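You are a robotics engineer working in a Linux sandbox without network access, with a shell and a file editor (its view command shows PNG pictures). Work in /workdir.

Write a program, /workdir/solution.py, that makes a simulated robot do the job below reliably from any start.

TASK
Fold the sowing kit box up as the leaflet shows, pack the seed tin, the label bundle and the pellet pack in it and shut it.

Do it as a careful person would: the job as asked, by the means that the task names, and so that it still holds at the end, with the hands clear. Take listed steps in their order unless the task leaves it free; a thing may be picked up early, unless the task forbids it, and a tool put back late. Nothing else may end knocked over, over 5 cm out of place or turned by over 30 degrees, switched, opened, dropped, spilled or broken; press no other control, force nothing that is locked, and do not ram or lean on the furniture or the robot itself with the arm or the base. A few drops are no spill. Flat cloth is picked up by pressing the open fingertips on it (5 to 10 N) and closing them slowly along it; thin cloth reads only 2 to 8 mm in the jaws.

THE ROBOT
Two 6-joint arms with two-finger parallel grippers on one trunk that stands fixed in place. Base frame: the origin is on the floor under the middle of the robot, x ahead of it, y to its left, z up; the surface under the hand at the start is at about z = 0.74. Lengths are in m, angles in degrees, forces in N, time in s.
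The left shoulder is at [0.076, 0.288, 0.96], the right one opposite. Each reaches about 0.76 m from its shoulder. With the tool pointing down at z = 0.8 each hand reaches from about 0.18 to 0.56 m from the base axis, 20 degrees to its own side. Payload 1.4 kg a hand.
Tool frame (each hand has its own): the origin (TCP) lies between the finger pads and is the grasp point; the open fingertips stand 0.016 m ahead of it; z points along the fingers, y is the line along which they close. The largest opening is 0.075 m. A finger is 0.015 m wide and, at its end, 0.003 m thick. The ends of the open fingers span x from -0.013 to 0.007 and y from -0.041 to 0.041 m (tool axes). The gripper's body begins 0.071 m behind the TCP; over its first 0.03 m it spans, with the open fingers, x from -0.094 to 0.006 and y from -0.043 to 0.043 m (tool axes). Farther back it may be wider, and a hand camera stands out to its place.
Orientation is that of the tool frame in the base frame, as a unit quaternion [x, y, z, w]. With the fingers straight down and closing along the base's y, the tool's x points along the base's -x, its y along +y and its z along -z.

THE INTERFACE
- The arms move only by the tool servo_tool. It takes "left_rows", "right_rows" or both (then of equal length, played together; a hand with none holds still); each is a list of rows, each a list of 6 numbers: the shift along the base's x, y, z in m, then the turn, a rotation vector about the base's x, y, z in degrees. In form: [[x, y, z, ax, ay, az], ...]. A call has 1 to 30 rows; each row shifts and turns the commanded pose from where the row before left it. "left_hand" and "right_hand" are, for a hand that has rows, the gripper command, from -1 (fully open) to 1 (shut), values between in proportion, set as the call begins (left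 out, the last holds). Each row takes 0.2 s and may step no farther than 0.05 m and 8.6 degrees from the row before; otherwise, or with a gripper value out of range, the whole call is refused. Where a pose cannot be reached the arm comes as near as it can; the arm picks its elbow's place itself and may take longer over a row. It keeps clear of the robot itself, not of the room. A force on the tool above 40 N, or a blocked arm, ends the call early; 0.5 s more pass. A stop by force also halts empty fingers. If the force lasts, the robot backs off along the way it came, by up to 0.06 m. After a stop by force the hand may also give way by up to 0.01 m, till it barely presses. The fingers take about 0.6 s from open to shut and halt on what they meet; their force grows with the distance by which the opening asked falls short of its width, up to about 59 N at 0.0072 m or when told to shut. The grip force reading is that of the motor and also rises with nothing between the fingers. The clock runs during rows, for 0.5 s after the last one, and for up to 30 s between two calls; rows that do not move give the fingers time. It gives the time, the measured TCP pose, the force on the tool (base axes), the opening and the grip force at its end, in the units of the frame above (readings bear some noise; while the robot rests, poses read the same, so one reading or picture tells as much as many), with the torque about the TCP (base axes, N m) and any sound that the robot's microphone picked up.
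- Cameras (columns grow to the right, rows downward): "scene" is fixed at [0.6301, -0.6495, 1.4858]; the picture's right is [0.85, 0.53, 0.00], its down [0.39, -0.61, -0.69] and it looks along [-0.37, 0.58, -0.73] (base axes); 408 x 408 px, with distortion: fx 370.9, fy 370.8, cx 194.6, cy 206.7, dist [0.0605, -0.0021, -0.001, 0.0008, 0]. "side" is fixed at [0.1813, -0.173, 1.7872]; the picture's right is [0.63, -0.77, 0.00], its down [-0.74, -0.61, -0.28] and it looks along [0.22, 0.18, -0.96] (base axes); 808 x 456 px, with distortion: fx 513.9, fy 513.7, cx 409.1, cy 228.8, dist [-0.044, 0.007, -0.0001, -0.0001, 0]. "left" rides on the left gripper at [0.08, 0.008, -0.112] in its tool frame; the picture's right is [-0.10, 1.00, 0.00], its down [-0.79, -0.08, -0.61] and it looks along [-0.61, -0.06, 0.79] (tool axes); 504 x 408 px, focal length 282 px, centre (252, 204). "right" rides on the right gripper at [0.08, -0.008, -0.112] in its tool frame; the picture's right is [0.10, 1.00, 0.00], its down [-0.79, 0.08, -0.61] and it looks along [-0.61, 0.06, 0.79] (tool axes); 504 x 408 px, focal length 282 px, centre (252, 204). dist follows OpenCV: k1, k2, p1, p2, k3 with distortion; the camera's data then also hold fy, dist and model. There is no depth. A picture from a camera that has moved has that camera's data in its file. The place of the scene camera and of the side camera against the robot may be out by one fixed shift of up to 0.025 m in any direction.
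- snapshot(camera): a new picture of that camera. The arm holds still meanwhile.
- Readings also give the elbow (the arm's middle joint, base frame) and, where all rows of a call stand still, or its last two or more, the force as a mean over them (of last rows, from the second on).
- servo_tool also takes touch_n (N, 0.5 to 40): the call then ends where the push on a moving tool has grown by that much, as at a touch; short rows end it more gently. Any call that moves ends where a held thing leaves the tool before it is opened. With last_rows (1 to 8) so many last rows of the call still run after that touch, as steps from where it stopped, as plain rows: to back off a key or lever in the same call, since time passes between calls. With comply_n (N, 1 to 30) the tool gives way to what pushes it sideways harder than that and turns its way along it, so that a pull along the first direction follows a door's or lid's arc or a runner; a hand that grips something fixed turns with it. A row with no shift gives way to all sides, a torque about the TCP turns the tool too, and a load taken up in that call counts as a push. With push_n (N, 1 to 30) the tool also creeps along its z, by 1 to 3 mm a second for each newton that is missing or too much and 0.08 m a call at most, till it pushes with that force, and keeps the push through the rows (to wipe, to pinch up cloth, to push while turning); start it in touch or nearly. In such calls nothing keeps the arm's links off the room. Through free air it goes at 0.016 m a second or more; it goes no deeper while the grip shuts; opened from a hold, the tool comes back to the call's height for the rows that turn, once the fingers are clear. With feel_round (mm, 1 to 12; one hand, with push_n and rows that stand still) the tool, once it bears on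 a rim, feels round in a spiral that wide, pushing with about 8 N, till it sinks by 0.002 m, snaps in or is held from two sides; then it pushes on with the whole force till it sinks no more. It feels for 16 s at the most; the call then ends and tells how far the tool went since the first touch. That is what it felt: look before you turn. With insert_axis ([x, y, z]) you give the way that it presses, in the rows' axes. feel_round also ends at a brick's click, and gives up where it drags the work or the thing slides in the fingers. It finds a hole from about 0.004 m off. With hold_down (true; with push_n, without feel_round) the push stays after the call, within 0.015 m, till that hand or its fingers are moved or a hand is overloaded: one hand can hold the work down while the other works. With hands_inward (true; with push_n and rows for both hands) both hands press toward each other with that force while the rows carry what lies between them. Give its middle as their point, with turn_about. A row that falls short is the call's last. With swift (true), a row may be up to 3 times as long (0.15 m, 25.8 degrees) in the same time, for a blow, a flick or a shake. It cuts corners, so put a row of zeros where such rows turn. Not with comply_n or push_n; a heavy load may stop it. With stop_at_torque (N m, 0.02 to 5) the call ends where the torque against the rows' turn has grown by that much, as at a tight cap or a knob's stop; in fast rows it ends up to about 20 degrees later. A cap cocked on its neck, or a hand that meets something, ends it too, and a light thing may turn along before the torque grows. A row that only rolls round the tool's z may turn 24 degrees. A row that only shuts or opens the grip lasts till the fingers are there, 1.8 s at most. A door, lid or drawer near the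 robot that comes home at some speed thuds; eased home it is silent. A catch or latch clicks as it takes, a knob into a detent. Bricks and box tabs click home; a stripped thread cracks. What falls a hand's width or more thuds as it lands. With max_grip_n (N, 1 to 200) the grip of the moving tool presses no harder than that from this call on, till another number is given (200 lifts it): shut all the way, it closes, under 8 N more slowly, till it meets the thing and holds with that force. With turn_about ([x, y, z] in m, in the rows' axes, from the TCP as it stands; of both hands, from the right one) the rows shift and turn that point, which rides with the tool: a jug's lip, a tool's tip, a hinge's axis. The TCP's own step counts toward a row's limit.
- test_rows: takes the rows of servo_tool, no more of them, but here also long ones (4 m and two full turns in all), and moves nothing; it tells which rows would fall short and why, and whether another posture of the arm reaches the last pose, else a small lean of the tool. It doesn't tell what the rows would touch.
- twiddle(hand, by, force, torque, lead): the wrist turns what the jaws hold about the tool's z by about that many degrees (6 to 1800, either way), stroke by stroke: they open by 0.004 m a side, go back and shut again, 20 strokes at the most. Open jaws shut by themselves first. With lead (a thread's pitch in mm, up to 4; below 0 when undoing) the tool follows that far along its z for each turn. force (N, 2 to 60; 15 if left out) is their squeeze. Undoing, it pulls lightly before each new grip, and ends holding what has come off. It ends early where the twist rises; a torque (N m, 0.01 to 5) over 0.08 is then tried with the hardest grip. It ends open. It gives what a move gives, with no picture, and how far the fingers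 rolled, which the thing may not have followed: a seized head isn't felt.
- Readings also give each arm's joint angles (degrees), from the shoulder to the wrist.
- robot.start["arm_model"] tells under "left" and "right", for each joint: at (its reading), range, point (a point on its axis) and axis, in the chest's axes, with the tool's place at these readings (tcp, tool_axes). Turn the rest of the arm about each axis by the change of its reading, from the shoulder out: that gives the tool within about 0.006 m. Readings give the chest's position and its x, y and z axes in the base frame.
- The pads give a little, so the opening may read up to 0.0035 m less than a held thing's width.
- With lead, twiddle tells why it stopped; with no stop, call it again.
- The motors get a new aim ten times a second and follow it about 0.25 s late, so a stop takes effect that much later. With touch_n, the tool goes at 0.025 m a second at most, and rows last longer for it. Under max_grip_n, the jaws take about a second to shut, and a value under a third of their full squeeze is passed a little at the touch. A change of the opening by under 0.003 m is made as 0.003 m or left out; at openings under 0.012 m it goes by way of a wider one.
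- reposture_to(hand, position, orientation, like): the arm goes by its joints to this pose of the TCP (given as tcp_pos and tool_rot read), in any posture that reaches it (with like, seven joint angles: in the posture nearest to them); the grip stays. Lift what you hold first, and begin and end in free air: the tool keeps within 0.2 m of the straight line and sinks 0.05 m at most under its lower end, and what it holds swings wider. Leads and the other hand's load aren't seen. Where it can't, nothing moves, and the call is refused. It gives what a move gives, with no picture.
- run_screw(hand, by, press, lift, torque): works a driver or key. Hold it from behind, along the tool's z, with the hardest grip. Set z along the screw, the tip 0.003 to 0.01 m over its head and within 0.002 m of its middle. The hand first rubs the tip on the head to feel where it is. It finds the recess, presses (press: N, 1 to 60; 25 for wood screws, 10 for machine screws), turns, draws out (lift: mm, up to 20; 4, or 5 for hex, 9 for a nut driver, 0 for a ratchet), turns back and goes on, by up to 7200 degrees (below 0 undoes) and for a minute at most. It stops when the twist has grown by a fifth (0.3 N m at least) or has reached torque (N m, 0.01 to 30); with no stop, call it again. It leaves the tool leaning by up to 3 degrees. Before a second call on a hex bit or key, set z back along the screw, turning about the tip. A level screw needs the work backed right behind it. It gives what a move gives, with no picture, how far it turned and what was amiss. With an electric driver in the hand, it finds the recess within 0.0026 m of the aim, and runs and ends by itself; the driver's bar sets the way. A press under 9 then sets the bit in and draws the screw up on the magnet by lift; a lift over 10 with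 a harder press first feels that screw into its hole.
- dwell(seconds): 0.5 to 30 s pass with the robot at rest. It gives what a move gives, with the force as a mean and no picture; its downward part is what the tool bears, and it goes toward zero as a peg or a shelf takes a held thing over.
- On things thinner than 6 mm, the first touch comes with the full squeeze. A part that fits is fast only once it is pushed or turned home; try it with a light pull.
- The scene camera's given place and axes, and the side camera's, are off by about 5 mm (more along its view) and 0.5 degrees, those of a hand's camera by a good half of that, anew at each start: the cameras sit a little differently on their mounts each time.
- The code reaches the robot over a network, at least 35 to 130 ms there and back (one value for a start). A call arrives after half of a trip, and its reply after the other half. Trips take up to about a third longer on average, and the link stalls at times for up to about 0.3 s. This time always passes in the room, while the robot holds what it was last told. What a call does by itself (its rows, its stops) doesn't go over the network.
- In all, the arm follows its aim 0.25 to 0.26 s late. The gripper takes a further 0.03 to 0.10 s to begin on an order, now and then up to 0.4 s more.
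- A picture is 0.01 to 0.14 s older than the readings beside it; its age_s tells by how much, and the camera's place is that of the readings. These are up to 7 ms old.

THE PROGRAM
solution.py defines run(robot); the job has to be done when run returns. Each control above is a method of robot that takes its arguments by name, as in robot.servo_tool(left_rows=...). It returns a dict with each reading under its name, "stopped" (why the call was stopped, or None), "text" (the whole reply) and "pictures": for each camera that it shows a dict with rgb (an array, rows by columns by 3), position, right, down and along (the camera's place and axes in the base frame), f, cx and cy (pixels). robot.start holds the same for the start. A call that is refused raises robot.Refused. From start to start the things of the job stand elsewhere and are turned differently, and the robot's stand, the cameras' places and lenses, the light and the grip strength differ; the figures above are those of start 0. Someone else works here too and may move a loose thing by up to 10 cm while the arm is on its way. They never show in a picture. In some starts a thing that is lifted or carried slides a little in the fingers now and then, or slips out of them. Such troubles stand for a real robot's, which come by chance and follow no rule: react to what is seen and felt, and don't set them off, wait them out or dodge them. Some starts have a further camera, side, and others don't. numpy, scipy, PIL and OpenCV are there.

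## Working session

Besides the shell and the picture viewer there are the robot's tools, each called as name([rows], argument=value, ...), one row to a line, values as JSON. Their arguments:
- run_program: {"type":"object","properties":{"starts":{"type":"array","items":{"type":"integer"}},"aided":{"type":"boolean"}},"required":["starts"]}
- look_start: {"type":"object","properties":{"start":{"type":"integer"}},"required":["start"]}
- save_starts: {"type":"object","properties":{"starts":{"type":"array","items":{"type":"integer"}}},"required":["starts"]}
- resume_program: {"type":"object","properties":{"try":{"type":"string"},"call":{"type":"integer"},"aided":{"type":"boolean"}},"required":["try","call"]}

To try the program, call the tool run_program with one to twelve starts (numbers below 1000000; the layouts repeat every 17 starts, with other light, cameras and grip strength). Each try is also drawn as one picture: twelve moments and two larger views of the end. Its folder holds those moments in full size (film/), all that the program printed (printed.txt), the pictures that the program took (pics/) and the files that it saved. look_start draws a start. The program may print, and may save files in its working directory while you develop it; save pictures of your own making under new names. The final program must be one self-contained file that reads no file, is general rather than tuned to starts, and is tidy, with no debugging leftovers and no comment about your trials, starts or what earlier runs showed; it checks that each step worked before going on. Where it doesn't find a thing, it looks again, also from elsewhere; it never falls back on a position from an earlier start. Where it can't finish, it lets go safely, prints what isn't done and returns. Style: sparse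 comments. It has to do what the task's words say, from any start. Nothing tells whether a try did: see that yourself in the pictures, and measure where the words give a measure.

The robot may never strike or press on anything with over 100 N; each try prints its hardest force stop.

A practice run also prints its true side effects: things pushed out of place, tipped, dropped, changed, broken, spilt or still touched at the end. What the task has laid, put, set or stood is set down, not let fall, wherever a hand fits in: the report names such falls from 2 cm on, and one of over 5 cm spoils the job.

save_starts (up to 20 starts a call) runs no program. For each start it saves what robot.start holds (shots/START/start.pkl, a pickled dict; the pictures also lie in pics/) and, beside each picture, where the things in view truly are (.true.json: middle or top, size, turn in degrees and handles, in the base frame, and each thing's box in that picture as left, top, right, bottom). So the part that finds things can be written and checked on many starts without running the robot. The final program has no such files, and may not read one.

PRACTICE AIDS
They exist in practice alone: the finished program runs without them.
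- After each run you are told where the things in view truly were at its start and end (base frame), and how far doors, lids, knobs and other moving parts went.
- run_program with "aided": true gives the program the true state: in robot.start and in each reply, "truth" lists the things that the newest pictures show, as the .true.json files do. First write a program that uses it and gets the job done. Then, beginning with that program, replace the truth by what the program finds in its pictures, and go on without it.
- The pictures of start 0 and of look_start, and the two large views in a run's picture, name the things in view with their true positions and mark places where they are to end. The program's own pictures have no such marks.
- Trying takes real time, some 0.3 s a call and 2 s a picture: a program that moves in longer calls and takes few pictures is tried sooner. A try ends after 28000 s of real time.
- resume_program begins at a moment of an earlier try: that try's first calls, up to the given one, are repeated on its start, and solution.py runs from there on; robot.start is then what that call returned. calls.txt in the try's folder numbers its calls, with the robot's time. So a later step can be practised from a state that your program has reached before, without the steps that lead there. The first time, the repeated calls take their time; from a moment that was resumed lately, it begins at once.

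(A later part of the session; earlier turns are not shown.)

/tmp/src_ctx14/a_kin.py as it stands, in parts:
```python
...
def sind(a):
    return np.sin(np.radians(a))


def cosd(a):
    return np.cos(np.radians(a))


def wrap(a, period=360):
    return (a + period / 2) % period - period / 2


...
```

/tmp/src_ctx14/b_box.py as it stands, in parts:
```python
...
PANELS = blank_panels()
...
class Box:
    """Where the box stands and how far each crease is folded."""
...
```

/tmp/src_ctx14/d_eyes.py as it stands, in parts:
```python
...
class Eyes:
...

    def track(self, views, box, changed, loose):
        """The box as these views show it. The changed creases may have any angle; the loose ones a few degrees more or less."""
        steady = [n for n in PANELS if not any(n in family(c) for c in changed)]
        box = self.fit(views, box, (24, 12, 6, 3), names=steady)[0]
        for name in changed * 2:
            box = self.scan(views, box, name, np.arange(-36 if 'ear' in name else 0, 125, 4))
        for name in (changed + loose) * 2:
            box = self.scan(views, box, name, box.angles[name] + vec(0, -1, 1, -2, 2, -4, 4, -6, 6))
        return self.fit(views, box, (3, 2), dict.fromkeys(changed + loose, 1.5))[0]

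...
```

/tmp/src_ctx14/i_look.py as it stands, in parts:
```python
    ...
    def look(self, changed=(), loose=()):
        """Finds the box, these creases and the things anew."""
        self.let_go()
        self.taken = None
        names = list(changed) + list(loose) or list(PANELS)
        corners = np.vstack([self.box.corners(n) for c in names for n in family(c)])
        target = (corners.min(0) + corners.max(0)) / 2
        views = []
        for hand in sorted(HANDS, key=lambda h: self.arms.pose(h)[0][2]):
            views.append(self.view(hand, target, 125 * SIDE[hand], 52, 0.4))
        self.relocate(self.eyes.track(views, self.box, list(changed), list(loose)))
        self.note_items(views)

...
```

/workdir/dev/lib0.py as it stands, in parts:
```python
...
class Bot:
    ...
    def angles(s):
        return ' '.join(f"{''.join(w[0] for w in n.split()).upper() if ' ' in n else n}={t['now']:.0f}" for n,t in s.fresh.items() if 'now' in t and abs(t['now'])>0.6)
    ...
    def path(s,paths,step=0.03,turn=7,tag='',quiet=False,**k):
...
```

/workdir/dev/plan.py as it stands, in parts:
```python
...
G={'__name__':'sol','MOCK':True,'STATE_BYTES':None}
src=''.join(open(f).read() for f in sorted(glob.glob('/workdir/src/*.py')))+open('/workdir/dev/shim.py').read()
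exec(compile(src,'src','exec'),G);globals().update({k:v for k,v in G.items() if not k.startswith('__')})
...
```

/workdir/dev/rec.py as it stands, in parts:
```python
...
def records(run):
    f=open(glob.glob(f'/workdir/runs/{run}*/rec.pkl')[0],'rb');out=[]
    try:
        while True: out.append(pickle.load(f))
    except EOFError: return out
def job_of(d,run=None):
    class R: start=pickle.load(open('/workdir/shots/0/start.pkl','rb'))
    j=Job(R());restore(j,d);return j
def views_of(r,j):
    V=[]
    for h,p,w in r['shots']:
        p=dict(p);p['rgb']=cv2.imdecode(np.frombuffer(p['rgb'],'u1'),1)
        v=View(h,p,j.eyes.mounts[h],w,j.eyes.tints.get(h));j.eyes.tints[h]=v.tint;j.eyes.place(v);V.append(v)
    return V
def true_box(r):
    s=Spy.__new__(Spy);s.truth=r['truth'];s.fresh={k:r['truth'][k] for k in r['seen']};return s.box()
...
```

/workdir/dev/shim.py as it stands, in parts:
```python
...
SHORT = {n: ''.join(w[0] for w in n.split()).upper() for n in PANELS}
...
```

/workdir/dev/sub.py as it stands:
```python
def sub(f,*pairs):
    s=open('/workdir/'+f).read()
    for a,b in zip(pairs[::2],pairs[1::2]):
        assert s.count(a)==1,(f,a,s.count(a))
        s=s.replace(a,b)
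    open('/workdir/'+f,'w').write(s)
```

```bash
cd /workdir; cat src/g_lid.py src/h_items.py
```

```text
    def drags(self, hand, spots, states):
        """Ways to lead a fingertip along with a spot of the card while the box moves through these states."""
        R, corner = UPRIGHT, LOWEST
        found = []
        for spot in spots:
            keep, room, joints = np.arange(len(R)), np.full(len(R), 20.0), np.zeros((len(R), len(states), 6))
            places = vec(*[box.world(vec(*spot, CARD)) for box in states])
            places += SLIP * (places - places.mean(0))
            for k, box in enumerate(states):
                axes = rot(EZ, box.yaw - states[0].yaw) @ R[keep]
                joints[keep, k], margin = ik(hand, places[k] - apply(axes, corner[keep]), axes)
                keep, margin = keep[margin > 6], margin[margin > 6]
                room[keep] = np.minimum.reduce([room[keep], margin - 3, self.rooms(hand, joints[keep, k], 0, raised([box]))])
                keep = keep[room[keep] > 2]
            found += [(worth(room[i]) - 8 * (1 + R[i, 2, 2]), joints[i], places, R[i], corner[i]) for i in keep]
        return sorted(found, key=lambda f: -f[0])[:150]

    def shift(self, goal, spots, press=8):
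        """Slides the box toward a pose under a fingertip of each hand. The fingertips slip a little on the way."""
        arms, box = self.arms, self.box
        way = vec(goal.x - box.x, goal.y - box.y, wrap(goal.yaw - box.yaw))
        way /= np.ceil((np.linalg.norm(way[:2]) + 0.002 * abs(way[2])) / 0.13 + 1e-6)
        states = [Box(*(vec(box.x, box.y, box.yaw) + t * way), box.angles) for t in np.linspace(0, 1, 4)]
        left, right = found = [self.drags(h, spots, states) for h in HANDS]
        if not left or not right:
            raise OutOfReach('no way to slide the box')
        spheres = [arm_spheres(h, vec(*[f[1] for f in fs]), 0) for h, fs in zip(HANDS, found)]
        gaps = np.min([sphere_gap(spheres[0][:, k], spheres[1][:, k]) for k in range(4)], axis=0)
        span = cdist([f[2][0] for f in left], [f[2][0] for f in right])
        score = worth(500 * gaps - 8) + vec(*[f[0] for f in left])[:, None] + [f[0] for f in right] + 60 * np.minimum(span, 0.2)
        score[span < 0.09] = -np.inf
        if score.max() == -np.inf:
            raise OutOfReach('no way to slide the box')
        chosen = {h: fs[i][2:] for h, fs, i in zip(HANDS, found, np.unravel_index(np.argmax(score), score.shape))}
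        say('shift', round(score.max(), 1), fmt(way * (1e3, 1e3, 1), 0), *[f'{h} {fmt(box.local(c[0][0]) * 1e3, 0)} {fmt(-c[1][:, 2], 2)}' for h, c in chosen.items()])
        for hand in HANDS:
            self.park(hand)
        turns, paths, ends = rot(EZ, np.linspace(0, way[2], 4)), {}, {}
        for hand, (places, R, corner) in chosen.items():
            self.hold(hand, places[0], R, corner, press)
            places = places + (self.held_at - places[0]) * (1, 1, 0)
            heading = unit(np.gradient(places, axis=0) + 1e-9)
            paths[hand] = solve(hand, places, turns @ R, corner, press * (0.35 * heading - EZ))
            ends[hand] = places[-1] + 0.002 * heading[-1]
        arms.run(paths, step=0.013)
        for _ in range(3):
            short = {h: (ends[h] - arms.point(h, corner)) * (1, 1, 0) for h, (_, _, corner) in chosen.items()}
            if max(map(np.linalg.norm, short.values())) < 0.004:
                break
            arms.run({h: [moved(h, arms.aimed(h), short[h])] for h in HANDS})
        self.box, self.holder = states[-1], None
        places = {h: np.r_[arms.point(h, corner)[:2], TABLE + CARD] for h, (_, _, corner) in chosen.items()}
        arms.run({h: [solve(h, places[h] + z * EZ, turns[-1] @ R, corner) for z in (0, 0.02, 0.07)] for h, (_, R, corner) in chosen.items()}, step=0.02)

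    def tow(self, goal):
        """Slides the tray to a pose by its rolled wall."""
        arms, box = self.arms, self.box
        way = vec(goal.x - box.x, goal.y - box.y, wrap(goal.yaw - box.yaw))
        states = [Box(*(vec(box.x, box.y, box.yaw) + t * way), box.angles) for t in np.linspace(0, 1, 7)]
        places, point, options = vec(*[s.world(vec(0, -0.0735, 0.032)) for s in states]), TIP * EZ, []
        for hand, flip, lean in itertools.product(HANDS, (1, -1), range(-40, 41, 10)):
            R = vec(*[s.axes @ astride(-EY, 0, lean, flip) for s in states])
            q, margin = ik(hand, places - R @ point, R)
            keywords = dict(width=0.04, other=arm_spheres(OTHER[hand], PARK[OTHER[hand]], WIDE))
            options.append((0.2 * abs(lean), hand, q, margin.min(), keywords, (hand, R, q)))
        hand, R, q = self.choose(options, 'the front wall')
        say('tow', hand, fmt(way * (1e3, 1e3, 1), 0), fmt(-R[0][:, 2], 2))
        self.park(OTHER[hand])
        self.travel(hand, moved(hand, q[0], 0.06 * EZ), 0.04)
        lead = arms.settle(hand, places[0], R[0], point, 0.002)
        if not 0.004 < arms.jaws(hand, 0, 15) < 0.016:
            raise Trouble('the front wall is not in the jaws')
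        arms.move(hand, solve(hand, places + lead, R, point), step=0.01, turn=3)
        lead = arms.settle(hand, places[-1], R[-1], point, 0.002, lead)
        arms.jaws(hand, 0.035)
        arms.move(hand, [moved(hand, arms.aimed(hand), h * EZ) for h in (0.03, 0.06)], step=0.02)
        self.relocate(states[-1])

    def nose_works(self, outward, places, forces, states, skip, tilts, hands=HANDS):
        """The ways to lead shut fingers along places with the hand leant outward."""
        swing, tilt, spin = grid((-30, -15, 0, 15, 30), tilts, range(0, 360, 30))
        R, works = self.box.axes @ leaning(outward + swing, tilt, spin), []
        for hand in hands:
            q, margin = ik(hand, places[:, None] - R @ NOSE, R)
            for i in np.flatnonzero(margin.min(0) > 4):
                aims = solve(hand, places, R[i], NOSE, forces)
                room = min(min(self.rooms(hand, a, 0, s.slabs(skip)) for a, s in zip(q[:, i], states)), margin[:, i].min(), joint_room(aims).min() + 4, 20)
                cost = 0.1 * abs(swing[i]) + 0.3 * abs(tilt[i] - tilts[0]) + 5 * max(-R[i, 2, 0], 0)
                works.append((room, cost, hand, q[:, i], aims, 0, (hand, R[i], q[:, i])))
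        return works

    def on_panel(self, states, name, ys):
        return vec(*[s.frames()[name][0] @ (0, y, 0) + s.frames()[name][1] for s, y in zip(states, ys)])

    def lift_lid(self, holds):
        """Carries the lid up by its flap, drawn taut, so that the back wall is creased and keeps it off the table."""
        arms, angles = self.arms, self.box.angles
        total = np.linspace(angles['back wall'] + angles['lid'], 63, 61)
        states = [self.box.but(back_wall=0.85 * a, lid=0.15 * a) for a in total]
        places = self.on_panel(states, 'lid flap', 0 * total + 0.286)
        rolls, widths = np.minimum(angles['lid flap'] - 88 + total, 18), 0 * total + 0.003
        points, forces = np.tile(TIP * EZ, (61, 1)), rot(EX, total) @ vec(0, 1.5, 1) @ self.box.axes.T
        path = [a[::10] for a in (states, places, rolls, points, widths + 0.02, forces)]
        (hand, flip, lean, q), stance, score = self.pair(self.astride_works(EY, *path, ['lid', 'lid flap']), holds, path[0], 14, forces[30], 'the lid')
        say('lid', round(score, 1), hand, flip, lean, 'hold', stance[0], fmt(self.box.local(stance[1]) * 1e3), fmt(-stance[2][:, 2] @ self.box.axes, 2))
        self.take_hold(stance)
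        R, point = self.astride_tool(EY, rolls, points, flip, lean)
        self.travel(hand, solve(hand, places[0] - 0.07 * R[0][:, 2], R[0], point[0]), 0.03)
        arms.settle(hand, places[0], R[0], point[0], 0.003)
        say('jaws', arms.jaws(hand, 0, 14))
        at = self.follow(hand, places, R, point, forces, limit=9, stride=0.03)
        back = np.arange(at, min(at - 1, 13), -6)
        self.bear(hand, [solve(hand, places[k], R[k], point[k]) for k in back], np.zeros(3), step=0.025)
        arms.jaws(hand, 0.04)
        k = back[-1]
        arms.move(hand, solve(hand, places[k] - 0.07 * R[k][:, 2], R[k], point[k]))
        self.box = self.box.but(back_wall=20, lid=2)

    def raise_back(self, holds):
        """Gets under the lid and slides down it toward its crease while pushing the back wall up against the ears."""
        arms, angles, behind = self.arms, self.box.angles, self.box.axes[:, 1]
        creased = angles['lid'] > 24
        lid = angles['lid'] + np.minimum(np.arange(121), 14)
        wall = np.interp(range(121), (14 * creased, 120), (angles['back wall'], 93))
        states, total = [self.box.but(back_wall=a, lid=b) for a, b in zip(wall, lid)], wall + lid
        ys = np.interp(total, (60, 76), (0.25, 0.128)) if creased else np.interp(total, (52, total[-1] - 8), (0.25, 0.158))
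        places = self.on_panel(states, 'lid', ys)
        forces = vec(*[0.8 * self.pushing(s, ['back wall'], p) for s, p in zip(states, places)])
        forces -= 3 * ((ys < 0.135) & (wall < 45))[:, None] * behind
        path = [a[::20] for a in (places, forces, states)]
        works = self.nose_works(90, *path, ['back wall', 'lid', 'lid flap'], (58, 50, 66))
        (hand, R, q), stance, score = self.pair(works, holds, path[2], 16, forces[-1], 'the lid')
        say('lid', round(score, 1), hand, fmt(-R[:, 2] @ self.box.axes, 2), fmt(R[:, 0] @ self.box.axes, 2), 'hold', stance[0], fmt(self.box.local(stance[1]) * 1e3), fmt(-stance[2][:, 2] @ self.box.axes, 2))
        self.take_hold(stance)
        under = places[0] - 0.012 * states[0].frames()['lid'][0][:, 2]
        outside = under + (max(behind @ (self.on_panel(states[:1], 'lid flap', [0.31])[0] - under), 0.02) + 0.01) * behind
        self.travel(hand, solve(hand, outside + 0.04 * EZ, R, NOSE), 0)
        arms.move(hand, solve(hand, outside, R, NOSE), step=0.02)
        arms.settle(hand, under, R, NOSE, 0.003)
        at = self.follow(hand, places, np.tile(R, (121, 1, 1)), np.tile(NOSE, (121, 1)), forces, limit=11, stride=0.018 - 0.006 * creased)
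        self.bear(hand, solve(hand, np.vstack([places[at::-10], outside]) + self.slid(), R, NOSE), np.zeros(3), step=0.025)
        self.box = self.box.but(back_wall=max(rest_after(wall[at]) - 8, angles['back wall']))

    def shut_lid(self):
        """One hand's open fingers hold the back wall up and the lid half down; the other tucks the flap in."""
        arms, box = self.arms, self.box
        angles, behind, width = box.angles, box.axes[:, 1], 0.048
        t = np.linspace(0, 1, 41)
        wall, lid = np.interp(t, (0, 0.8), (angles['back wall'], 91)), np.interp(t, (0, 0.8, 1), (angles['lid'], max(angles['lid'], 46), 60))
        rising = [box.but(back_wall=a, lid=b) for a, b in zip(wall, lid)]
        places, rolls = self.on_panel(rising, 'lid', 0 * t + 0.164), np.interp(lid, (46, 62), (-57, -44))
        forces = np.interp(t, (0, 0.8), (1, 4.5))[:, None] * -behind - np.interp(t, (0.4, 1), (0, 2))[:, None] * EZ
        tucking = [box.but(back_wall=87, lid=a, lid_flap=b) for a, b in zip(64 + 6 * t, np.interp(t, (0, 1), (angles['lid flap'], 106)))]
        spots = self.on_panel(tucking, 'lid flap', 0 * t + 0.293) - 0.002 * vec(*[s.frames()['lid flap'][0][:, 2] for s in tucking])
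        pushes = vec(*[0.8 * self.pushing(s, ['lid flap'], p) for s, p in zip(tucking, spots)])
        stop = box.world(vec(0, -0.08, 0.036))
        upper, lower = np.tile((0, -width / 2 - 0.0015, TIP), (41, 1)), vec(0, width / 2 + 0.0015, TIP)
        backs = self.astride_works(EY, *[a[::10] for a in (rising, places, rolls, upper, 0 * t + width, 2 * forces)], list(PANELS))
        fronts = self.nose_works(270, np.r_[[stop], spots[::10]], np.r_[[6 * behind], pushes[::10]], rising[:1] + tucking[::10], list(PANELS), (52, 45, 58))
        options = [(worth(a[0]) + worth(b[0]) - a[1] - b[1], a[6], b[6]) for a in backs for b in fronts if a[2] != b[2] and min(a[0], b[0]) > 0]
        if not options:
            raise OutOfReach('no way to reach the lid with both hands')
        score, (hand, flip, lean, _), (other, axes, _) = max(options, key=lambda o: o[0])
        say('shut', round(score, 1), hand, flip, lean, other, fmt(-axes[:, 2] @ box.axes, 2), fmt(axes[:, 0] @ box.axes, 2))
        R, point = self.astride_tool(EY, rolls, upper, flip, lean)
        self.park(hand)
        self.travel(other, solve(other, stop - 0.03 * behind + 0.04 * EZ, axes, NOSE), 0)
        lead = arms.settle(other, stop - 0.006 * behind, axes, NOSE, 0.002)
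        self.holder, self.held_at = (other, stop + lead, axes, NOSE, 0), stop
        self.travel(hand, solve(hand, places[0] + 0.08 * behind + 0.04 * EZ, R[0], point[0]), width)
        arms.move(hand, solve(hand, places[0] + 0.05 * behind, R[0], point[0]), step=0.02)
        arms.settle(hand, places[0] + 0.012 * behind, R[0], point[0], 0.002)
        self.follow(hand, places, R, point, forces, limit=11, stride=0.012, share=1.0)
        tool, tip = self.astride_tool(EY, rolls[-1], lower, flip, lean)
        place, shift = arms.point(hand, tip), self.slid()
        self.bear(hand, [solve(hand, place, tool, tip, -3 * EZ)], np.zeros(3))
        start = spots[0] + 0.012 * EZ - 0.008 * behind
        arms.move(other, [solve(other, p + shift, axes, NOSE) for p in (stop - 0.04 * behind, start - 0.04 * behind)], step=0.02)
        self.holder, self.held_at = (hand, place, tool, tip, 3), place - shift
        arms.settle(other, start + self.slid(), axes, NOSE, 0.003)
        self.follow(other, spots, np.tile(axes, (41, 1, 1)), np.tile(NOSE, (41, 1)), pushes, limit=16, stride=0.009, share=1.0)
        here = arms.point(other, NOSE)
        lead = arms.aimed(other) - solve(other, here, axes, NOSE)

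        def closing(roll, force):
            (tool, low), (_, high) = (self.astride_tool(EY, roll, p, flip, lean) for p in (lower, upper[0]))
            return solve(hand, place + tool @ (high - low), tool, high, force)

        for roll, press, sink in ((-38, 6, 0.007), (-32, 8, 0.014), (-27, 9, 0.021)):
            arms.run({hand: [closing(roll, -press * EZ - 4 * behind)], other: [solve(other, here - sink * EZ, axes, NOSE) + lead]}, step=0.008)
        here = arms.point(other, NOSE)
        top = box.world(vec(0, -0.05, 0.053)) + self.slid()
        arms.run({hand: [closing(-25, -9 * EZ - behind)], other: [solve(other, here + d, axes, NOSE) for d in (0 * EZ, -0.015 * behind + 0.003 * EZ, -0.02 * behind + 0.05 * EZ)]}, step=0.015)
        arms.move(other, solve(other, top + 0.05 * EZ, axes, NOSE), step=0.015)
        for press in (1, 4, 8):
            arms.move(other, solve(other, top, axes, NOSE, -press * EZ), step=0.012)
        self.holder = None
        tool, tip = self.astride_tool(EY, -20, lower, flip, lean)
        arms.move(hand, [solve(hand, place + d, tool, tip) for d in (0 * EZ, 0.01 * behind + 0.01 * EZ, 0.02 * behind + 0.08 * EZ)])
        arms.move(other, [solve(other, top + z * EZ, axes, NOSE) for z in (0, 0.02, 0.08)], step=0.012)
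        self.box = box.but(back_wall=88, lid=94, lid_flap=86, left_lid_wing=92, right_lid_wing=92)

    def grasps(self, item):
        """Ways to take a thing across its width: the tool's axes in its frame and the tool's point at its middle."""
        turn, lean, flip = grid(range(0, 180, 20) if item.round else [0], (0, 15, -15, 30, -30, 40, -40, 48, -48), (1, -1))
        R = vec(*[rot(EZ, t) @ astride(EY, 0, a, f) for t, a, f in zip(turn, lean, flip)])
        depth = (0.008 - 0.0055 * np.abs(sind(lean))) / cosd(lean)
        return R, np.c_[0 * lean - 0.001, 0 * lean, TIP - depth], np.abs(lean)

    def carries(self, item, goals):
        """For each way to take a thing its best goals, by merit. Goals are (cost, place, yaw)."""
        costs, places, yaws = map(np.array, zip(*goals))
        costs = costs + 0.02 * np.abs(wrap(yaws - item.yaw))
        R, points, leans = self.grasps(item)
        slabs, found = raised([self.box]), []

        def merits(hand, q, margin, width):
            return worth(np.minimum(margin - 3, self.rooms(hand, q, width, slabs)))

        for hand in HANDS:
            axes = rot(EZ, item.yaw) @ R
            start = merits(hand, *ik(hand, item.place + GRASP - apply(axes, points), axes), min(item.size[1] + 0.03, WIDE)) - 0.2 * leans
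            for i in np.argsort(-start)[:min(np.isfinite(start).sum(), 50)]:
                axes = rot(EZ, yaws) @ R[i]
                q, margin = ik(hand, places + GRASP - axes @ points[i], axes)
                k = np.argsort(np.where(margin > 6, costs, np.inf))[:50]
                total = start[i] + merits(hand, q[k], margin[k], item.size[1] + 0.004) - costs[k] - self.whim()
                n = np.argmax(total)
                if total[n] > -np.inf:
                    found.append((total[n], hand, R[i], points[i], Item(item.name, places[k[n]], yaws[k[n]])))
        return sorted(found, key=lambda f: -f[0])

    def carry_path(self, hand, item, goal, R, point):
        """The lowest way from where a thing lies to above its goal, and its cost."""
        heights, slabs = vec(0.012, 0.036, 0.064, 0.1, 0.14, 0.19), raised([self.box])
        things = slabs + [other.slab() for name, other in self.items.items() if name != item.name]
        across = unit(np.cross(goal.place - item.place, EZ) + 1e-6)
        routes = [[(item.place + goal.place) / 2 + d * across] for d in (0, -0.08, 0.08)]
        routes += [self.box.world(np.c_[np.full(len(ys), x), ys, np.zeros(len(ys))]) for x in (-0.14, 0.14) for ys in ([0], [0.25, 0.06])]
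        best, result, turn = np.inf, None, wrap(goal.yaw - item.yaw)
        for route, turn in itertools.product(routes, (turn, turn - 360 * np.sign(turn))[:1 + (abs(turn) > 90)]):
            knots = [item.place, *route, goal.place]
            way = np.vstack([np.linspace(a, b, int(np.linalg.norm(b - a) / 0.012) + 8) for a, b in zip(knots, knots[1:])])
            frames = rot(EZ, item.yaw + turn * np.minimum(np.linspace(0, 1.3, len(way)), 1))[:, None]
            places = way[:, None] * (1, 1, 0) + (TABLE + heights[:, None]) * EZ
            q, margin = ik(hand, places + GRASP - frames @ R @ point, frames @ R)
            if margin.max(1).min() < 2:
                continue
            load = places[..., None, :] + item.outline() @ np.swapaxes(frames, -1, -2)
            free = (margin > 2) & (self.rooms(hand, q, item.size[1], slabs) > 0) & (slab_gap(load, things) > 0.008)
            free &= (self.leaflet.gap(np.concatenate([load, 0 * load[..., :1]], -1)) > 0.01) & (self.on_table(places) > 0)
            level = np.maximum.accumulate(np.r_[free.argmax(1)[1:], free[-1].argmax()])
            cost = 300 * np.maximum(heights[level], 4 * heights[level] - 0.2).sum() * np.linalg.norm(np.diff(way, axis=0), axis=1).mean()
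            if free[np.arange(len(way)), level].all() and cost < best:
                best, result = cost, q[np.arange(len(way)), level]
        return result, best

    def carry(self, name, goals):
        """Takes a thing to the best of these goals; tells whether there was a way to one."""
        arms, item = self.arms, self.items[name]
        self.taken, best, plan = name, -np.inf, None
        for merit, hand, R, point, goal in self.carries(item, goals)[:40]:
            if merit - 5 > best:
                total = merit - self.carry_path(hand, item, goal, R, point)[1]
                if total > best:
                    best, plan = total, (hand, R, point, goal)
        if plan is None:
            return False
        hand, R, point, goal = plan
        say('carry', name, round(best, 1), hand, fmt(-(rot(EZ, item.yaw) @ R)[:, 2], 2), 'to', fmt(goal.place * 1e3, 0), round(goal.yaw))
        self.park(OTHER[hand])
        axes, width = rot(EZ, item.yaw) @ R, item.size[1]
        self.travel(hand, moved(hand, solve(hand, item.place + GRASP, axes, point), 0.08 * EZ), min(width + 0.035, WIDE))
        item = self.look_again(hand, item)
        axes, (path, _) = rot(EZ, item.yaw) @ R, self.carry_path(hand, item, goal, R, point)
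        if path is None:
            raise Trouble(f'the {name} lies otherwise than it seemed')
        lead = arms.settle(hand, item.place + GRASP + 0.025 * EZ, axes, point, 0.002)
        arms.move(hand, solve(hand, item.place + GRASP + lead, axes, point), step=0.01)
        lead = arms.settle(hand, item.place + GRASP, axes, point, 0.002, lead)
        held = arms.jaws(hand, 0, GRIP)
        say('  held', round(held * 1e3, 1))
        if abs(held - width) > 0.007:
            raise Trouble(f'the {name} is not in the jaws')
        axes = rot(EZ, goal.yaw) @ R
        arms.move(hand, path, step=0.025, carry=True)
        above = np.r_[goal.place[:2], fk(hand, path[-1])[0][2] + (axes @ point)[2]]
        lead = arms.settle(hand, above, axes, point, 0.002, carry=True)
        arms.move(hand, solve(hand, goal.place + GRASP + lead + 0.008 * EZ, axes, point), step=0.012, carry=True)
        lead = arms.settle(hand, goal.place + GRASP + 0.005 * EZ, axes, point, 0.002, lead, carry=True)
        arms.move(hand, solve(hand, goal.place + GRASP + lead, axes, point, -2 * EZ), step=0.005)
        self.items[name] = goal
        arms.jaws(hand, held + 0.009)
        here = solve(hand, arms.point(hand, point), axes, point)
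        arms.move(hand, [moved(hand, here, h * EZ) for h in (0.02, 0.05, 0.08)], step=0.02)
        return True

    def look_again(self, hand, item):
        """Makes sure, from just above it, that a thing still lies where it was seen."""
        self.arms.move(hand, [self.arms.aimed(hand)])
        self.note_items([self.eyes.take(hand)], [item.name])
        seen = self.items.get(item.name)
        if seen is None:
            raise Trouble(f'the {item.name} is gone')
        seen.yaw = item.yaw + (0 if item.round else wrap(seen.yaw - item.yaw, 180))
        if np.linalg.norm(seen.place - item.place) > 0.025 or abs(seen.yaw - item.yaw) > 15:
            raise Trouble(f'the {item.name} has moved')
        return seen

    def pull(self, item):
        """Draws a thing that cannot be grasped where it lies toward a hand, under a fingertip."""
        arms, options = self.arms, []
        swing, tilt, spin = grid((-20, 0, 20), (0, 20, 35, 45, 52, 58, 63), range(0, 360, 30))
        for hand, along, bearing in itertools.product(HANDS, (0, -0.25, 0.25), (0, -30, 30, -60, 60)):
            place = Item(item.name, item.place, item.yaw).place + item.size[2] * EZ + along * item.size[0] * rot(EZ, item.yaw)[:, 0]
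            toward = np.degrees(np.arctan2(*(shoulder(hand) - place)[1::-1]))
            way = np.linspace(0, 0.1, 4)[:, None] * rot(EZ, toward + bearing)[:, 0]
            others = [other.slab() for other in self.items.values() if other.name != item.name] + self.box.slabs()
            if slab_gap((item.points() + way[1:, None]).reshape(-1, 3), others) > 0.005:
                R = leaning(toward + swing, tilt, spin)
                q, margin = ik(hand, (place + way)[:, None] - R @ NOSE, R)
                keywords = dict(width=0, slabs=raised([self.box]), other=arm_spheres(OTHER[hand], PARK[OTHER[hand]], WIDE))
                options += [(0.1 * (tilt[i] + abs(bearing)) + 20 * abs(along), hand, q[:, i], margin[:, i].min(), keywords,
                             (hand, R[i], place, way[-1])) for i in range(len(R))]
        hand, R, place, way = self.choose(options, 'the ' + item.name)
        say('pull', item.name, hand, fmt(-R[:, 2], 2), fmt(place * 1e3, 0), fmt(way * 1e3, 0))
        point = vec(low_corner(R), 0, TIP)
        self.park(OTHER[hand])
        self.travel(hand, moved(hand, solve(hand, place, R, point), 0.05 * EZ), 0)
        lead = arms.settle(hand, place + 0.008 * EZ, R, point, 0.003)
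        arms.move(hand, [solve(hand, place + lead + t * way, R, point, -3 * EZ) for t in np.linspace(0, 1, 6)], step=0.01)
        arms.move(hand, [solve(hand, place + way + h * EZ, R, point) for h in (0.01, 0.06)], step=0.02)
        self.items[item.name] = Item(item.name, item.place + way, item.yaw)

    def workspace(self):
        """Points that the blank covers on its way home, with those that the fingers need round it there."""
        box, home = self.box, self.home
        way = vec(home.x - box.x, home.y - box.y, wrap(home.yaw - box.yaw))
        card = np.vstack([MARKS[name][0][::3] for name in PANELS] + [MARKS[name][2] for name in PANELS])
        around = grid(np.arange(-0.14, 0.15, 0.02), np.arange(-0.19, 0.34, 0.02), [0]).T
        return np.vstack([Box(*(vec(box.x, box.y, box.yaw) + t * way)).world(card) for t in np.linspace(0, 1, 8)] + [home.world(around)])

    def on_table(self, points):
        """How far inside the table's edge each point lies."""
        return -(points[..., :2] @ self.table[:, :2].T + self.table[:, 2]).max(-1)

    def in_the_way(self, item):
        return cdist(item.points()[:, :2], self.workspace()[:, :2]).min() < 0.012

    def put_aside(self, name):
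        item, workspace, goals = self.items[name], self.workspace()[:, :2], []
        others = np.vstack([other.points()[:, :2] for other in self.items.values() if other.name != name] + [[[0, 0]]])
        for x, y, yaw in grid(np.arange(0.24, 0.62, 0.02), np.arange(-0.5, 0.51, 0.02), (0, 90)[:2 - item.round]).T:
            there = Item(name, (x, y, TABLE), yaw)
            points = there.points()[:16]
            if self.on_table(points).min() > 0.015 and cdist(points[:, :2], others).min() > 0.04:
                room = cdist(points[:, :2], workspace).min()
                reach = min(np.linalg.norm((there.place - shoulder(h))[:2]) for h in HANDS)
                if room > 0.022:
                    cost = 15 * np.linalg.norm(there.place - item.place) + 150 * (max(0.04 - room, 0) + max(reach - 0.46, 0))
                    cost += 25 * np.linalg.norm(there.place - self.home.world(vec(0, 0, 0)))
                    goals += [(cost, there.place, yaw + a) for a in (range(0, 360, 45) if item.round else (0, 180))]
        if not goals:
            raise OutOfReach(f'no place to put the {name} aside')
        if not self.carry(name, goals):
            self.pull(item)

    def packed(self, name):
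        return name in self.items and (np.abs(self.box.local(self.items[name].place)[:2]) < 0.072).all()

    def relocate(self, box):
        """Notes a new state of the box, with the things in it."""
        for name, item in self.items.items():
            if self.packed(name):
                self.items[name] = Item(name, box.world(self.box.local(item.place)), item.yaw + box.yaw - self.box.yaw)
        self.box = box

    def pack(self, name):
        box, goals = self.box, []
        inside = [other.slab() for other in self.items.values() if self.packed(other.name)]
        for mirror in (1, -1):
            slots = {n: Item(n, box.world(vec(mirror * x, y, CARD)), box.yaw + yaw) for n, (x, y, yaw) in PLACES.items() if not self.packed(n)}
            crowded = sum(slab_gap((slot.points() + slot.place) / 2, inside) < 0.004 for slot in slots.values())
            slot = slots[name]
            for dx, dy, turn in grid((0, -0.005, 0.005), (0, -0.006, 0.006), range(0, 360, 20 if slot.round else 180)).T:
                there = Item(name, slot.place + box.axes @ (dx, dy, 0), slot.yaw + turn)
                on_top = slab_gap((there.points() + there.place) / 2, inside) < 0.004
                goals.append((600 * np.hypot(dx, dy) + 100 * (crowded + on_top), there.place + 0.02 * on_top * EZ, there.yaw))
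        if not self.carry(name, goals):
            if self.astray() > 1:
                raise OutOfReach(f'no way to carry the {name} to the box')
            self.put_aside(name)
```

```bash
cd /workdir; cat src/c_arms.py; sed -n 1,60p src/a_kin.py; grep -n "^def " src/a_kin.py
```

```text
class Trouble(Exception):
    pass


class OutOfReach(Trouble):
    pass


class Arms:
    """Both arms, moved along paths of joint readings."""

    def __init__(self, robot):
        self.robot = robot
        self.reading = robot.start
        MEASURED.update(NOMINAL)
        self.aim = {h: self.read(h) for h in HANDS}
        self.adrift = dict.fromkeys(HANDS, 0)
        self.fleeing, self.clicks = False, 0

    def call(self, control, **arguments):
        reply = getattr(self.robot, control)(**arguments)
        self.clicks += str(reply.get('heard')).count('click')
        return reply

    def read(self, hand):
        return vec(*self.reading[hand + '_tcp_pos']), Rot.from_quat(self.reading[hand + '_tool_rot']).as_matrix()

    def width(self, hand):
        return self.reading[hand + '_width']

    def joints(self, hand):
        return ik(hand, *self.read(hand), NOMINAL)[0]

    def aimed(self, hand):
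        return ik(hand, *self.aim[hand], NOMINAL)[0]

    def pose(self, hand):
        return fk(hand, self.joints(hand))

    def point(self, hand, point):
        p, R = self.pose(hand)
        return p + R @ point

    def spheres(self, hand):
        return arm_spheres(hand, self.joints(hand), self.width(hand))

    def force(self, hand, point):
        """The force that the hand puts on what it touches, from how far the joints give."""
        q = self.joints(hand)
        weight = 1 / vec(0.5, 0.5, 0.5, 0.07, 0.07, 0.07)
        torque = STIFFNESS * np.radians(self.aimed(hand) - q)
        return np.linalg.lstsq(jacobian(hand, q, point) * weight[:, None], weight * torque, rcond=None)[0]

    def run(self, paths, widths=None, step=0.03, turn=6.0, carry=False, **options):
        """Plays the paths together. Card that slips from between the fingers is no reason to stop."""
        at = dict(self.aim)
        rows, knots = {h: [] for h in paths}, []
        for i in range(max(len(path) for path in paths.values())):
            moves = {}
            for h, path in paths.items():
                p, R = fk(h, path[min(i, len(path) - 1)], NOMINAL)
                moves[h] = np.r_[p - at[h][0], rotvec(R @ at[h][1].T)]
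                at[h] = p, R
            size = max(max(np.linalg.norm(m[:3]) / step, np.linalg.norm(m[3:]) / turn) for m in moves.values())
            n = max(int(np.ceil(size - 1e-6)), 1)
            knots += [i] * n
            for h, m in moves.items():
                rows[h] += [(m / n).tolist()] * n
        grips = {h + '_hand': float(np.clip(1 - 2 * w / WIDE, -1, 1)) for h, w in (widths or {}).items()}
        for first in range(0, len(knots), 30):
            self.reading = self.call('servo_tool', **{h + '_rows': r[first:first + 30] for h, r in rows.items()}, **grips, **options)
            stop = self.reading['stopped']
            if stop:
                done = knots[first + int((re.findall(r'row (\d+)', stop) or [1])[0]) - 1]
                rest = {h: paths[h][min(done, len(paths[h]) - 1):] if h in paths else [self.aimed(h)] for h in HANDS}
                self.aim, self.adrift = {h: self.read(h) for h in HANDS}, dict.fromkeys(HANDS, 0)
                if carry or 'left the tool' not in stop:
                    raise Trouble(stop)
                return self.run(rest, widths, step, turn, **options)
            for h in paths:
                short = ''.join(str(v) for k, v in self.reading.items() if k.startswith(h + ' hand out'))
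                self.adrift[h] += sum(float(m) + float(d) / 500 for m, d in re.findall(r'by ([\d.]+) m and ([\d.]+) deg', short))
        self.aim = at
        if max(self.adrift[h] for h in paths) > 0.015 and not self.fleeing:
            raise Trouble('an arm fell short of its way')

    def rehome(self, hand, q):
        """Goes to a posture by an absolute order, after which the aim is known exactly again."""
        p, R = fk(hand, q, NOMINAL)
        self.reading = self.call('reposture_to', hand=hand, position=p.tolist(), orientation=Rot.from_matrix(R).as_quat().tolist())
        self.aim[hand], self.adrift[hand] = self.read(hand) if self.reading['stopped'] else (p, R), 0

    def move(self, hand, path, width=None, **options):
        self.run({hand: np.atleast_2d(path)}, None if width is None else {hand: width}, **options)

    def jaws(self, hand, width, force=200, wait=4):
        """Opens or shuts the jaws where the hand is and waits till they rest."""
        self.move(hand, [self.aimed(hand)] * wait, width, max_grip_n=force)
        for _ in range(5):
            before = self.width(hand)
            self.move(hand, [self.aimed(hand)])
            if abs(self.width(hand) - before) < 0.0007:
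                break
        return self.width(hand)

    def settle(self, hand, where, R, point, tolerance=0.0012, lead=0, **options):
        """Brings a point of the tool to a place in free air and returns the aim's lead."""
        for _ in range(5):
            self.move(hand, solve(hand, where + lead, R, point), step=0.015, **options)
            error = where - self.point(hand, point)
            if np.linalg.norm(error * (1, 1, 0.4)) < tolerance:
                break
            lead = lead + 0.6 * error
        return lead


def solve(hand, where, R, point, force=None):
    """Joint angles that put a point of the tool somewhere, and press there with a force."""
    q = ik(hand, where - apply(R, point), R)[0]
    return q if force is None else q + np.degrees(apply(jacobian(hand, q, point), force) / STIFFNESS)


def most_press(hand, q, point):
    """The hardest push down that keeps the aim near enough to the tool for the arm not to count as blocked."""
    J = jacobian(hand, q, point)
    return 0.085 / np.linalg.norm((J * (J[..., 2] / STIFFNESS)[..., None]).sum(-2), axis=-1)


def pressing(hand, where, R, point, press, push=0):
    q = solve(hand, where, R, point)
    J = jacobian(hand, q, point)
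    give = apply(J, push - np.minimum(press, most_press(hand, q, point))[..., None] * EZ) / STIFFNESS
    return q + np.degrees(give) / np.maximum(np.linalg.norm((J * give[..., None]).sum(-2), axis=-1, keepdims=True) / 0.087, 1)
import collections
import contextlib
import functools
import itertools
import re

import cv2
import numpy as np
from scipy.spatial import ConvexHull
from scipy.spatial.distance import cdist
from scipy.spatial.transform import Rotation as Rot

HANDS = ('left', 'right')
SIDE = {'left': 1, 'right': -1}
OTHER = {'left': 'right', 'right': 'left'}
EX, EY, EZ = np.eye(3)
DOWN = np.diag([-1.0, 1.0, -1.0])
TABLE = 0.74
TIP = 0.016
WIDE = 0.075
WRIST = np.array([0.044, 0.0, 0.1663])
LIMITS = np.array([[-148, 148], [-88, 118], [2, 175], [-88, 88], [-88, 88], [-118, 118]])
STIFFNESS = np.array([80.0, 80.0, 80.0, 10.0, 10.0, 10.0])

# An arm's build: the place and axes of its shoulder, and what its joints truly are where they read zero.
NOMINAL = {hand: (np.array([0.06, 0.3 * SIDE[hand], 0.96]), np.eye(3), np.zeros(6)) for hand in HANDS}
MEASURED = dict(NOMINAL)


def vec(*v):
    return np.array(v, float)


def unit(v):
    v = np.asarray(v, float)
    return v / np.linalg.norm(v, axis=-1, keepdims=True)


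def sind(a):
    return np.sin(np.radians(a))


def cosd(a):
    return np.cos(np.radians(a))


def wrap(a, period=360):
    return (a + period / 2) % period - period / 2


def grid(*values):
    return np.array(list(itertools.product(*values)), float).T


def rot(axis, deg):
    x, y, z = axis
    k = np.array([[0, -z, y], [z, 0, -x], [-y, x, 0]], float)
    a = np.asarray(deg, float)[..., None, None]
    return np.eye(3) + sind(a) * k + (1 - cosd(a)) * (k @ k)

30:def vec(*v):
34:def unit(v):
39:def sind(a):
43:def cosd(a):
47:def wrap(a, period=360):
51:def grid(*values):
55:def rot(axis, deg):
62:def rotvec(R):
66:def apply(R, v):
70:def shoulder(hand):
74:def chain(hand, q, builds=MEASURED):
90:def fk(hand, q, builds=MEASURED):
94:def ik(hand, p, R, builds=MEASURED):
113:def joint_room(q):
117:def jacobian(hand, q, point):
123:def hand_spheres(hand, width):
134:def arm_spheres(hand, q, width):
146:def sphere_gap(a, b):
154:def trunk_gap(spheres):
160:def finger_points(width, levels=25):
172:def hand_points(hand, width):
```

```bash
cd /workdir; W=200 ./ss 077_start0 | grep -E "LOOK|STEP" | cut -c1-170 | head -90; for r in runs/07[7-9]* runs/080*; do echo $r $(grep -c LOOK $r/out.txt); done
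```

```text
STEP put the label bundle aside 1
LOOK #44 t95 cpu0.2 box 407 91 16.5 err 0.9 -1.8 0.2  bundle[11 -2]-4
STEP slide the box within reach 1
LOOK #61 t126 cpu0.2 box 393 22 7.8 err 0.5 -1.9 -0.0  bundle[11 -2]-4
STEP slide the box within reach 2
LOOK #78 t157 cpu0.2 box 382 -45 -0.6 err 0.2 -1.6 0.3  bundle[11 -2]-1
STEP measure the blank 1
STEP lift the left side 1
LOOK #113 t237 cpu0.5 box 378 -45 -1.2 err -0.1 -2.2 -0.2 LS=17 bundle[11 -2]-0
STEP lift the right side 1
LOOK #130 t270 cpu0.5 box 378 -45 -1.1 err -0.2 -1.7 0.0 LS=17 RS=21(+6) bundle[11 -2]0
STEP fold the left side up 1
LOOK #164 t336 cpu1.1 box 383 -49 2.4 err -0.1 -1.5 -0.5 LS=96 LFE=-44 LBE=-44 RS=21 bundle[12 -2]2
STEP fold the right side up 1
LOOK #207 t412 cpu1.1 box 380 -50 1.1 err 0.4 -1.9 0.2 LS=96 LFE=-44 LBE=-44 RS=97 RFE=-44 RBE=-44(+2) bundle[12 -2]0
STEP lift the inner wall 1
LOOK #224 t444 cpu0.5 box 379 -52 1.1 err -1.1 -2.3 0.0 IW=20 LS=96 LFE=-44 LBE=-44 RS=97 RFE=-44 RBE=-44 bundle[11 -2]2
STEP turn the left front ear in 1
LOOK #261 t494 cpu0.5 box 379 -50 1.0 err -0.9 -0.3 -0.1 IW=20 LS=84 LFE=84 LBE=-44 RS=97 RFE=-44 RBE=-44 bundle[10 -0]0
STEP turn the right front ear in 1
LOOK #296 t542 cpu0.5 box 379 -50 0.9 err 0.4 -0.5 -0.1 IW=19 LS=85 LFE=84 LBE=-44 RS=89 RFE=81 RBE=-44 bundle[12 -1]0
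STEP turn the left back ear in 1
LOOK #330 t592 cpu0.5 box 378 -50 0.9 err -0.5 0.2 0.0 IW=19 LS=88(-3) LFE=84 LBE=86 RS=89 RFE=81 RBE=-44 bundle[11 0]1
STEP turn the right back ear in 1
LOOK #364 t638 cpu0.5 box 379 -51 0.8 err -0.1 -0.5 -0.1 IW=19 LS=88 LFE=84 LBE=86 RS=87 RFE=81 RBE=82 bundle[11 -1]0
STEP fold the front wall up 1
LOOK #389 t681 cpu0.8 box 378 -50 0.9 err -0.8 -0.1 0.0 FW=44(-3) WT=1(+3) IW=25 LS=87(-5) LFE=84 LBE=86 RS=86(+2) RFE=82 RBE=82 bundle[11 -0]0
STEP push the left side upright 1
LOOK #413 t721 cpu0.6 box 378 -51 1.0 err -0.9 -1.3 0.1 FW=44 IW=25 LS=92 LFE=88 LBE=86 RS=86 RFE=82 RBE=82 bundle[11 -1]1
STEP push the right side upright 1
LOOK #433 t755 cpu0.4 box 371 -53 -2.1 err -1.7 -2.3 -0.1 FW=43 IW=25 LS=92 LFE=88 LBE=86 RS=92 RFE=88 RBE=82 bundle[11 -1]1 t pack[-2 -6]-1
STEP roll the front wall over the ears 1
LOOK #473 t814 cpu1.2 box 371 -49 -1.8 err -0.2 0.3 0.2 FW=90 WT=78 IW=101 LS=92(-3) LFE=90 LBE=86 RS=92(+2) RFE=90 RBE=82 bundle[12 -0]2
STEP lift the left lid wing 1
LOOK #490 t847 cpu0.5 box 373 -52 -1.1 err 2.8 -2.4 0.1 FW=90 WT=78 IW=101 LS=92 LFE=90 LBE=86 LLW=17 RS=92? RFE=90? RBE=82 bundle[18 -10]5 t pack[5 -12]-3
STEP lift the right lid wing 1
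LOOK #506 t883 cpu0.5 box 368 -53 -1.2 err -0.6 -2.2 -0.2 FW=90 WT=78 IW=101 LS=92 LFE=90? LBE=86 LLW=17 RS=92 RFE=90 RBE=82 RLW=20 bundle[11 -3]1 t pack[5 -12]-3
STEP lift the lid flap 1
LOOK #525 t917 cpu0.5 box 370 -54 -0.9 err 1.4 -3.4 0.2 FW=90 WT=78 IW=101 LF=21 LS=92 LFE=90 LBE=86 LLW=17 RS=92 RFE=90 RBE=82 RLW=20 bundle[15 -11]5 t pack[4 -14]-5
STEP fold the left lid wing in 1
LOOK #555 t973 cpu0.7 box 356 -51 -3.7 err 0.5 -2.2 0.2 FW=90 WT=78 IW=101 LF=21 LS=92 LFE=90 LBE=86 LLW=50 RS=92? RFE=90 RBE=82 RLW=20 bundle[12 -2]2 t pack[2 -6]-1
STEP slide the box within reach 3
LOOK #573 t1005 cpu0.2 box 378 -39 -1.9 err -0.4 -2.3 -0.0 FW=90 WT=78 IW=101 LF=21 LS=92 LFE=90 LBE=86 LLW=50 RS=92 RFE=90 RBE=82 RLW=20 bundle[10 -4]-2
STEP fold the left lid wing in 2
LOOK #596 t1048 cpu0.5 box 379 -39 -2.0 err 0.8 -1.9 -0.0 FW=90 WT=78 IW=101 LF=21 LS=92 LFE=90 LBE=86 LLW=91(-5) RS=92? RFE=90? RBE=82 RLW=20 bundle[11 -4]-2
STEP fold the right lid wing in 1
LOOK #624 t1100 cpu0.4 box 380 -37 -0.3 err -0.1 -1.7 -0.2 FW=90 WT=78 IW=101 LF=21 LS=92 LFE=90? LBE=86 LLW=91 RS=92 RFE=90 RBE=82 RLW=95(+2) bundle[11 -2]-3 t pack[13 -
STEP fold the lid flap in 1
LOOK #645 t1137 cpu0.5 box 383 -36 -0.3 err 2.9 -1.4 -0.2 FW=90? WT=78 IW=101? LF=61 LS=92 LFE=90 LBE=86 LLW=91 RS=92 RFE=90? RBE=82 RLW=95 bundle[16 -10]4 t pack[7 -7]-5
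STEP lift the lid 1
LOOK #677 t1184 cpu0.9 box 381 -36 -0.7 err 0.3 -1.3 0.1 FW=90 WT=78 IW=101 BW=18(-7) L=-0(+7) LF=61 LS=91 LFE=90 LBE=86 LLW=91 RS=89?(+2) RFE=90? RBE=82 RLW=95 bundle[11
STEP fold the back wall up 1
LOOK #720 t1242 cpu1.0 box 380 -93 -5.9 err -0.9 -2.3 -0.2 FW=90? WT=78 IW=101 BW=10(-5) L=21(+5) LF=61 LS=91 LFE=90 LBE=86 LLW=91 RS=89(+3) RFE=90? RBE=82 RLW=95 bundle[
STEP fold the back wall up 2
LOOK #747 t1288 cpu1.0 box 379 -98 -6.9 err 0.3 -1.8 0.2 FW=90 WT=78 IW=101 BW=10 L=34(-2) LF=60(+2) LS=91 LFE=90 LBE=86 LLW=91 RS=89 RFE=90 RBE=82 RLW=95 bundle[12 -2]-2
STEP fold the back wall up 3
LOOK #780 t1339 cpu1.0 box 374 -105 -8.0 err 1.2 -3.6 -0.0 FW=90 WT=78 IW=101 BW=36(+5) L=33(-8) LF=61(+9) LS=91 LFE=90 LBE=86 LLW=91 RS=88 RFE=90 RBE=84 RLW=95 bundle[13
STEP pack the seed tin 1
LOOK #805 t1383 cpu0.3 box 372 -99 -8.2 err -1.3 2.4 -0.3 FW=90 WT=78 IW=101 BW=36? L=33 LF=61 LS=91 LFE=90 LBE=86? LLW=91 RS=88 RFE=90 RBE=84? RLW=95 bundle[10 1]1
STEP pack the label bundle 1
LOOK #830 t1426 cpu0.3 box 372 -99 -8.0 err -0.7 2.4 -0.1 FW=90 WT=78 IW=101 BW=36? L=33 LF=61 LS=91 LFE=90 LBE=86? LLW=91 RS=88 RFE=90 RBE=84? RLW=95 bundle[12 2]2
STEP pack the pellet pack 1
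LOOK #848 t1456 cpu0.3 box 372 -99 -8.1 err -0.7 2.4 -0.1 FW=90 WT=78 IW=101 BW=36? L=33 LF=61 LS=91 LFE=90 LBE=86? LLW=91 RS=88 RFE=90 RBE=84? RLW=95 bundle[12 1]0
STEP pack the pellet pack 2
LOOK #872 t1497 cpu0.3 box 373 -98 -8.0 err -0.2 2.5 -0.1 FW=90 WT=78 IW=101 BW=36? L=33 LF=61 LS=91 LFE=90 LBE=86? LLW=91 RS=88 RFE=90 RBE=84? RLW=95 bundle[12 2]-0
STEP shut the lid 1
LOOK #912 t1554 cpu0.9 box 366 -122 -9.2 err -0.3 -6.0 -0.2 FW=90 WT=78 IW=101 BW=50(-9) L=43(+8) LF=66(+13) LS=90 LFE=90 LBE=87 LLW=90(+2) RS=89 RFE=90 RBE=87?(-4) RLW=9
STEP shut the lid 2
LOOK #949 t1608 cpu0.9 box 363 -119 -9.2 err -2.7 -1.0 -0.2 FW=90 WT=78 IW=101 BW=88 L=95 LF=85(+13) LS=90 LFE=90 LBE=90(-2) LLW=90(+2) RS=90 RFE=90 RBE=89?(-6) RLW=93 bu
runs/077_start0 34
runs/077_start10 7
runs/077_start13 9
runs/077_start16 29
runs/077_start7 33
runs/077_start8 30
runs/078_start0 2
runs/079_start10 5
runs/080_start7 12
```

```bash
cd /workdir; cat dev/plan.py | head -30; cat > dev/tk.py <<'E'
# offline check of track on recorded looks:  tk.py [shake] [run ...]
import sys;sys.path.insert(0,'/workdir/dev')
from rec import *
import time,os
shake=float(sys.argv[1]);runs=sys.argv[2:] or [os.path.basename(d) for d in sorted(glob.glob('/workdir/runs/07[7-9]*')+glob.glob('/workdir/runs/08*'))]
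rng=np.random.default_rng(1);bad=n=0;cpu=0;E=[]
for run in runs:
    if not os.path.exists(f'/workdir/runs/{run}/rec.pkl'): continue
    for r in records(run):
        if r['kind']!='look' or len(r['shots'])<2 or 'sowing kit box' not in r['truth']: continue
        j=job_of(r['before']);V=views_of(r,j);T=true_box(r);b=j.box
        if shake:
            a=rng.uniform(0,360);d=shake*rng.uniform(0.3,1);b=Box(b.x+d*cosd(a),b.y+d*sind(a),b.yaw+rng.uniform(-200,200)*shake,b.angles)
        j.box=b;t=time.process_time();b=j.eyes.track(V,b,r['changed'],r['loose'],j.items.values());cpu+=time.process_time()-t
        e={SHORT[k]:b.angles[k]-T.angles[k] for k in PANELS if k in r['seen'] or k in r['changed']}
        if 'IW' in e: e['IW']+=e.pop('WT',0)
        e.pop('WT',0)
        pe=np.hypot(b.x-T.x,b.y-T.y)*1e3;ye=wrap(b.yaw-T.yaw);n+=1;E.append((pe,abs(ye)))
        if pe>6 or abs(ye)>2 or max(map(abs,e.values()),default=0)>9:
            bad+=1;inv={v:k for k,v in SHORT.items()}
            print(run,r['n'],r['doing'][:22],f'pose {pe:.0f} {ye:.1f}',' '.join(f'{k}={T.angles[inv[k]]:.0f}({v:+.0f})' for k,v in e.items() if abs(v)>6),flush=True)
print('bad',bad,'of',n,'cpu',round(cpu/n,2),'median/90%',np.percentile(E,[50,90],axis=0).round(1).tolist())
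E
python - <<'E'
import sys;sys.path.insert(0,'/workdir/dev')
from sub import sub
sub('/workdir/src/d_eyes.py','def track(self, views, box, changed, loose):','def track(self, views, box, changed, loose, items):')
sub('/workdir/src/i_look.py','list(changed), list(loose)))','list(changed), list(loose), self.items.values()))')
E
./mk 'pass' - ; OMP_NUM_THREADS=1 python dev/tk.py 0
```

```text
"""Offline planning helpers: exec the sources with a fake robot."""
import glob,pickle,sys,time
import numpy as np
G={'__name__':'sol','MOCK':True,'STATE_BYTES':None}
src=''.join(open(f).read() for f in sorted(glob.glob('/workdir/src/*.py')))+open('/workdir/dev/shim.py').read()
exec(compile(src,'src','exec'),G);globals().update({k:v for k,v in G.items() if not k.startswith('__')})
LOG=[]
G['say']=lambda *a:LOG.append(' '.join(map(str,a)))
class Planned(Exception): pass
def planner(box,leaflet=((0.616,-0.056),(0.530,0.362)),edge=0.15):
    class R: start=pickle.load(open('/workdir/shots/0/start.pkl','rb'))
    job=Job(R());job.box=box;job.leaflet=Leaflet(vec(*leaflet[0],TABLE),vec(*leaflet[1],TABLE))
    job.table=np.array([[-1,0,edge],[1,0,-1.],[0,1,-1],[0,-1,-1]])
    def stop(*a,**k): raise Planned
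    job.take_hold=job.let_go=job.park=stop
    pair=job.pair
    def spy(*a,**k):
        r=pair(*a,**k);LOG.append(f'score {r[2]:.1f}');return r
    job.pair=spy
    return job
def attempt(box,fn,*a,**k):
    LOG.clear();job=planner(box,**k);t=time.time()
    try: getattr(job,fn)(*a)
    except Planned: pass
    except Trouble as e: LOG.append('NO')
    return ' '.join(LOG)+f' ({time.time()-t:.1f}s)'
TRAY=dict(left_side=89,right_side=89,left_front_ear=90,right_front_ear=90,left_back_ear=85,right_back_ear=85,front_wall=90,wall_top=88,inner_wall=92)
def why(box,fn,*a):
    job=planner(box)
    def pair(works,spots,states,press,push,what):Traceback (most recent call last):
  File "<stdin>", line 3, in <module>
  File "/workdir/dev/sub.py", line 2, in sub
    s=open('/workdir/'+f).read()
      ~~~~^^^^^^^^^^^^^^^
FileNotFoundError: [Errno 2] No such file or directory: '/workdir//workdir/src/d_eyes.py'
Traceback (most recent call last):
  File "/workdir/dev/tk.py", line 14, in <module>
    j.box=b;t=time.process_time();b=j.eyes.track(V,b,r['changed'],r['loose'],j.items.values());cpu+=time.process_time()-t
                                    ~~~~~~~~~~~~^^^^^^^^^^^^^^^^^^^^^^^^^^^^^^^^^^^^^^^^^^^^^^
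TypeError: Eyes.track() takes 5 positional arguments but 6 were given
```

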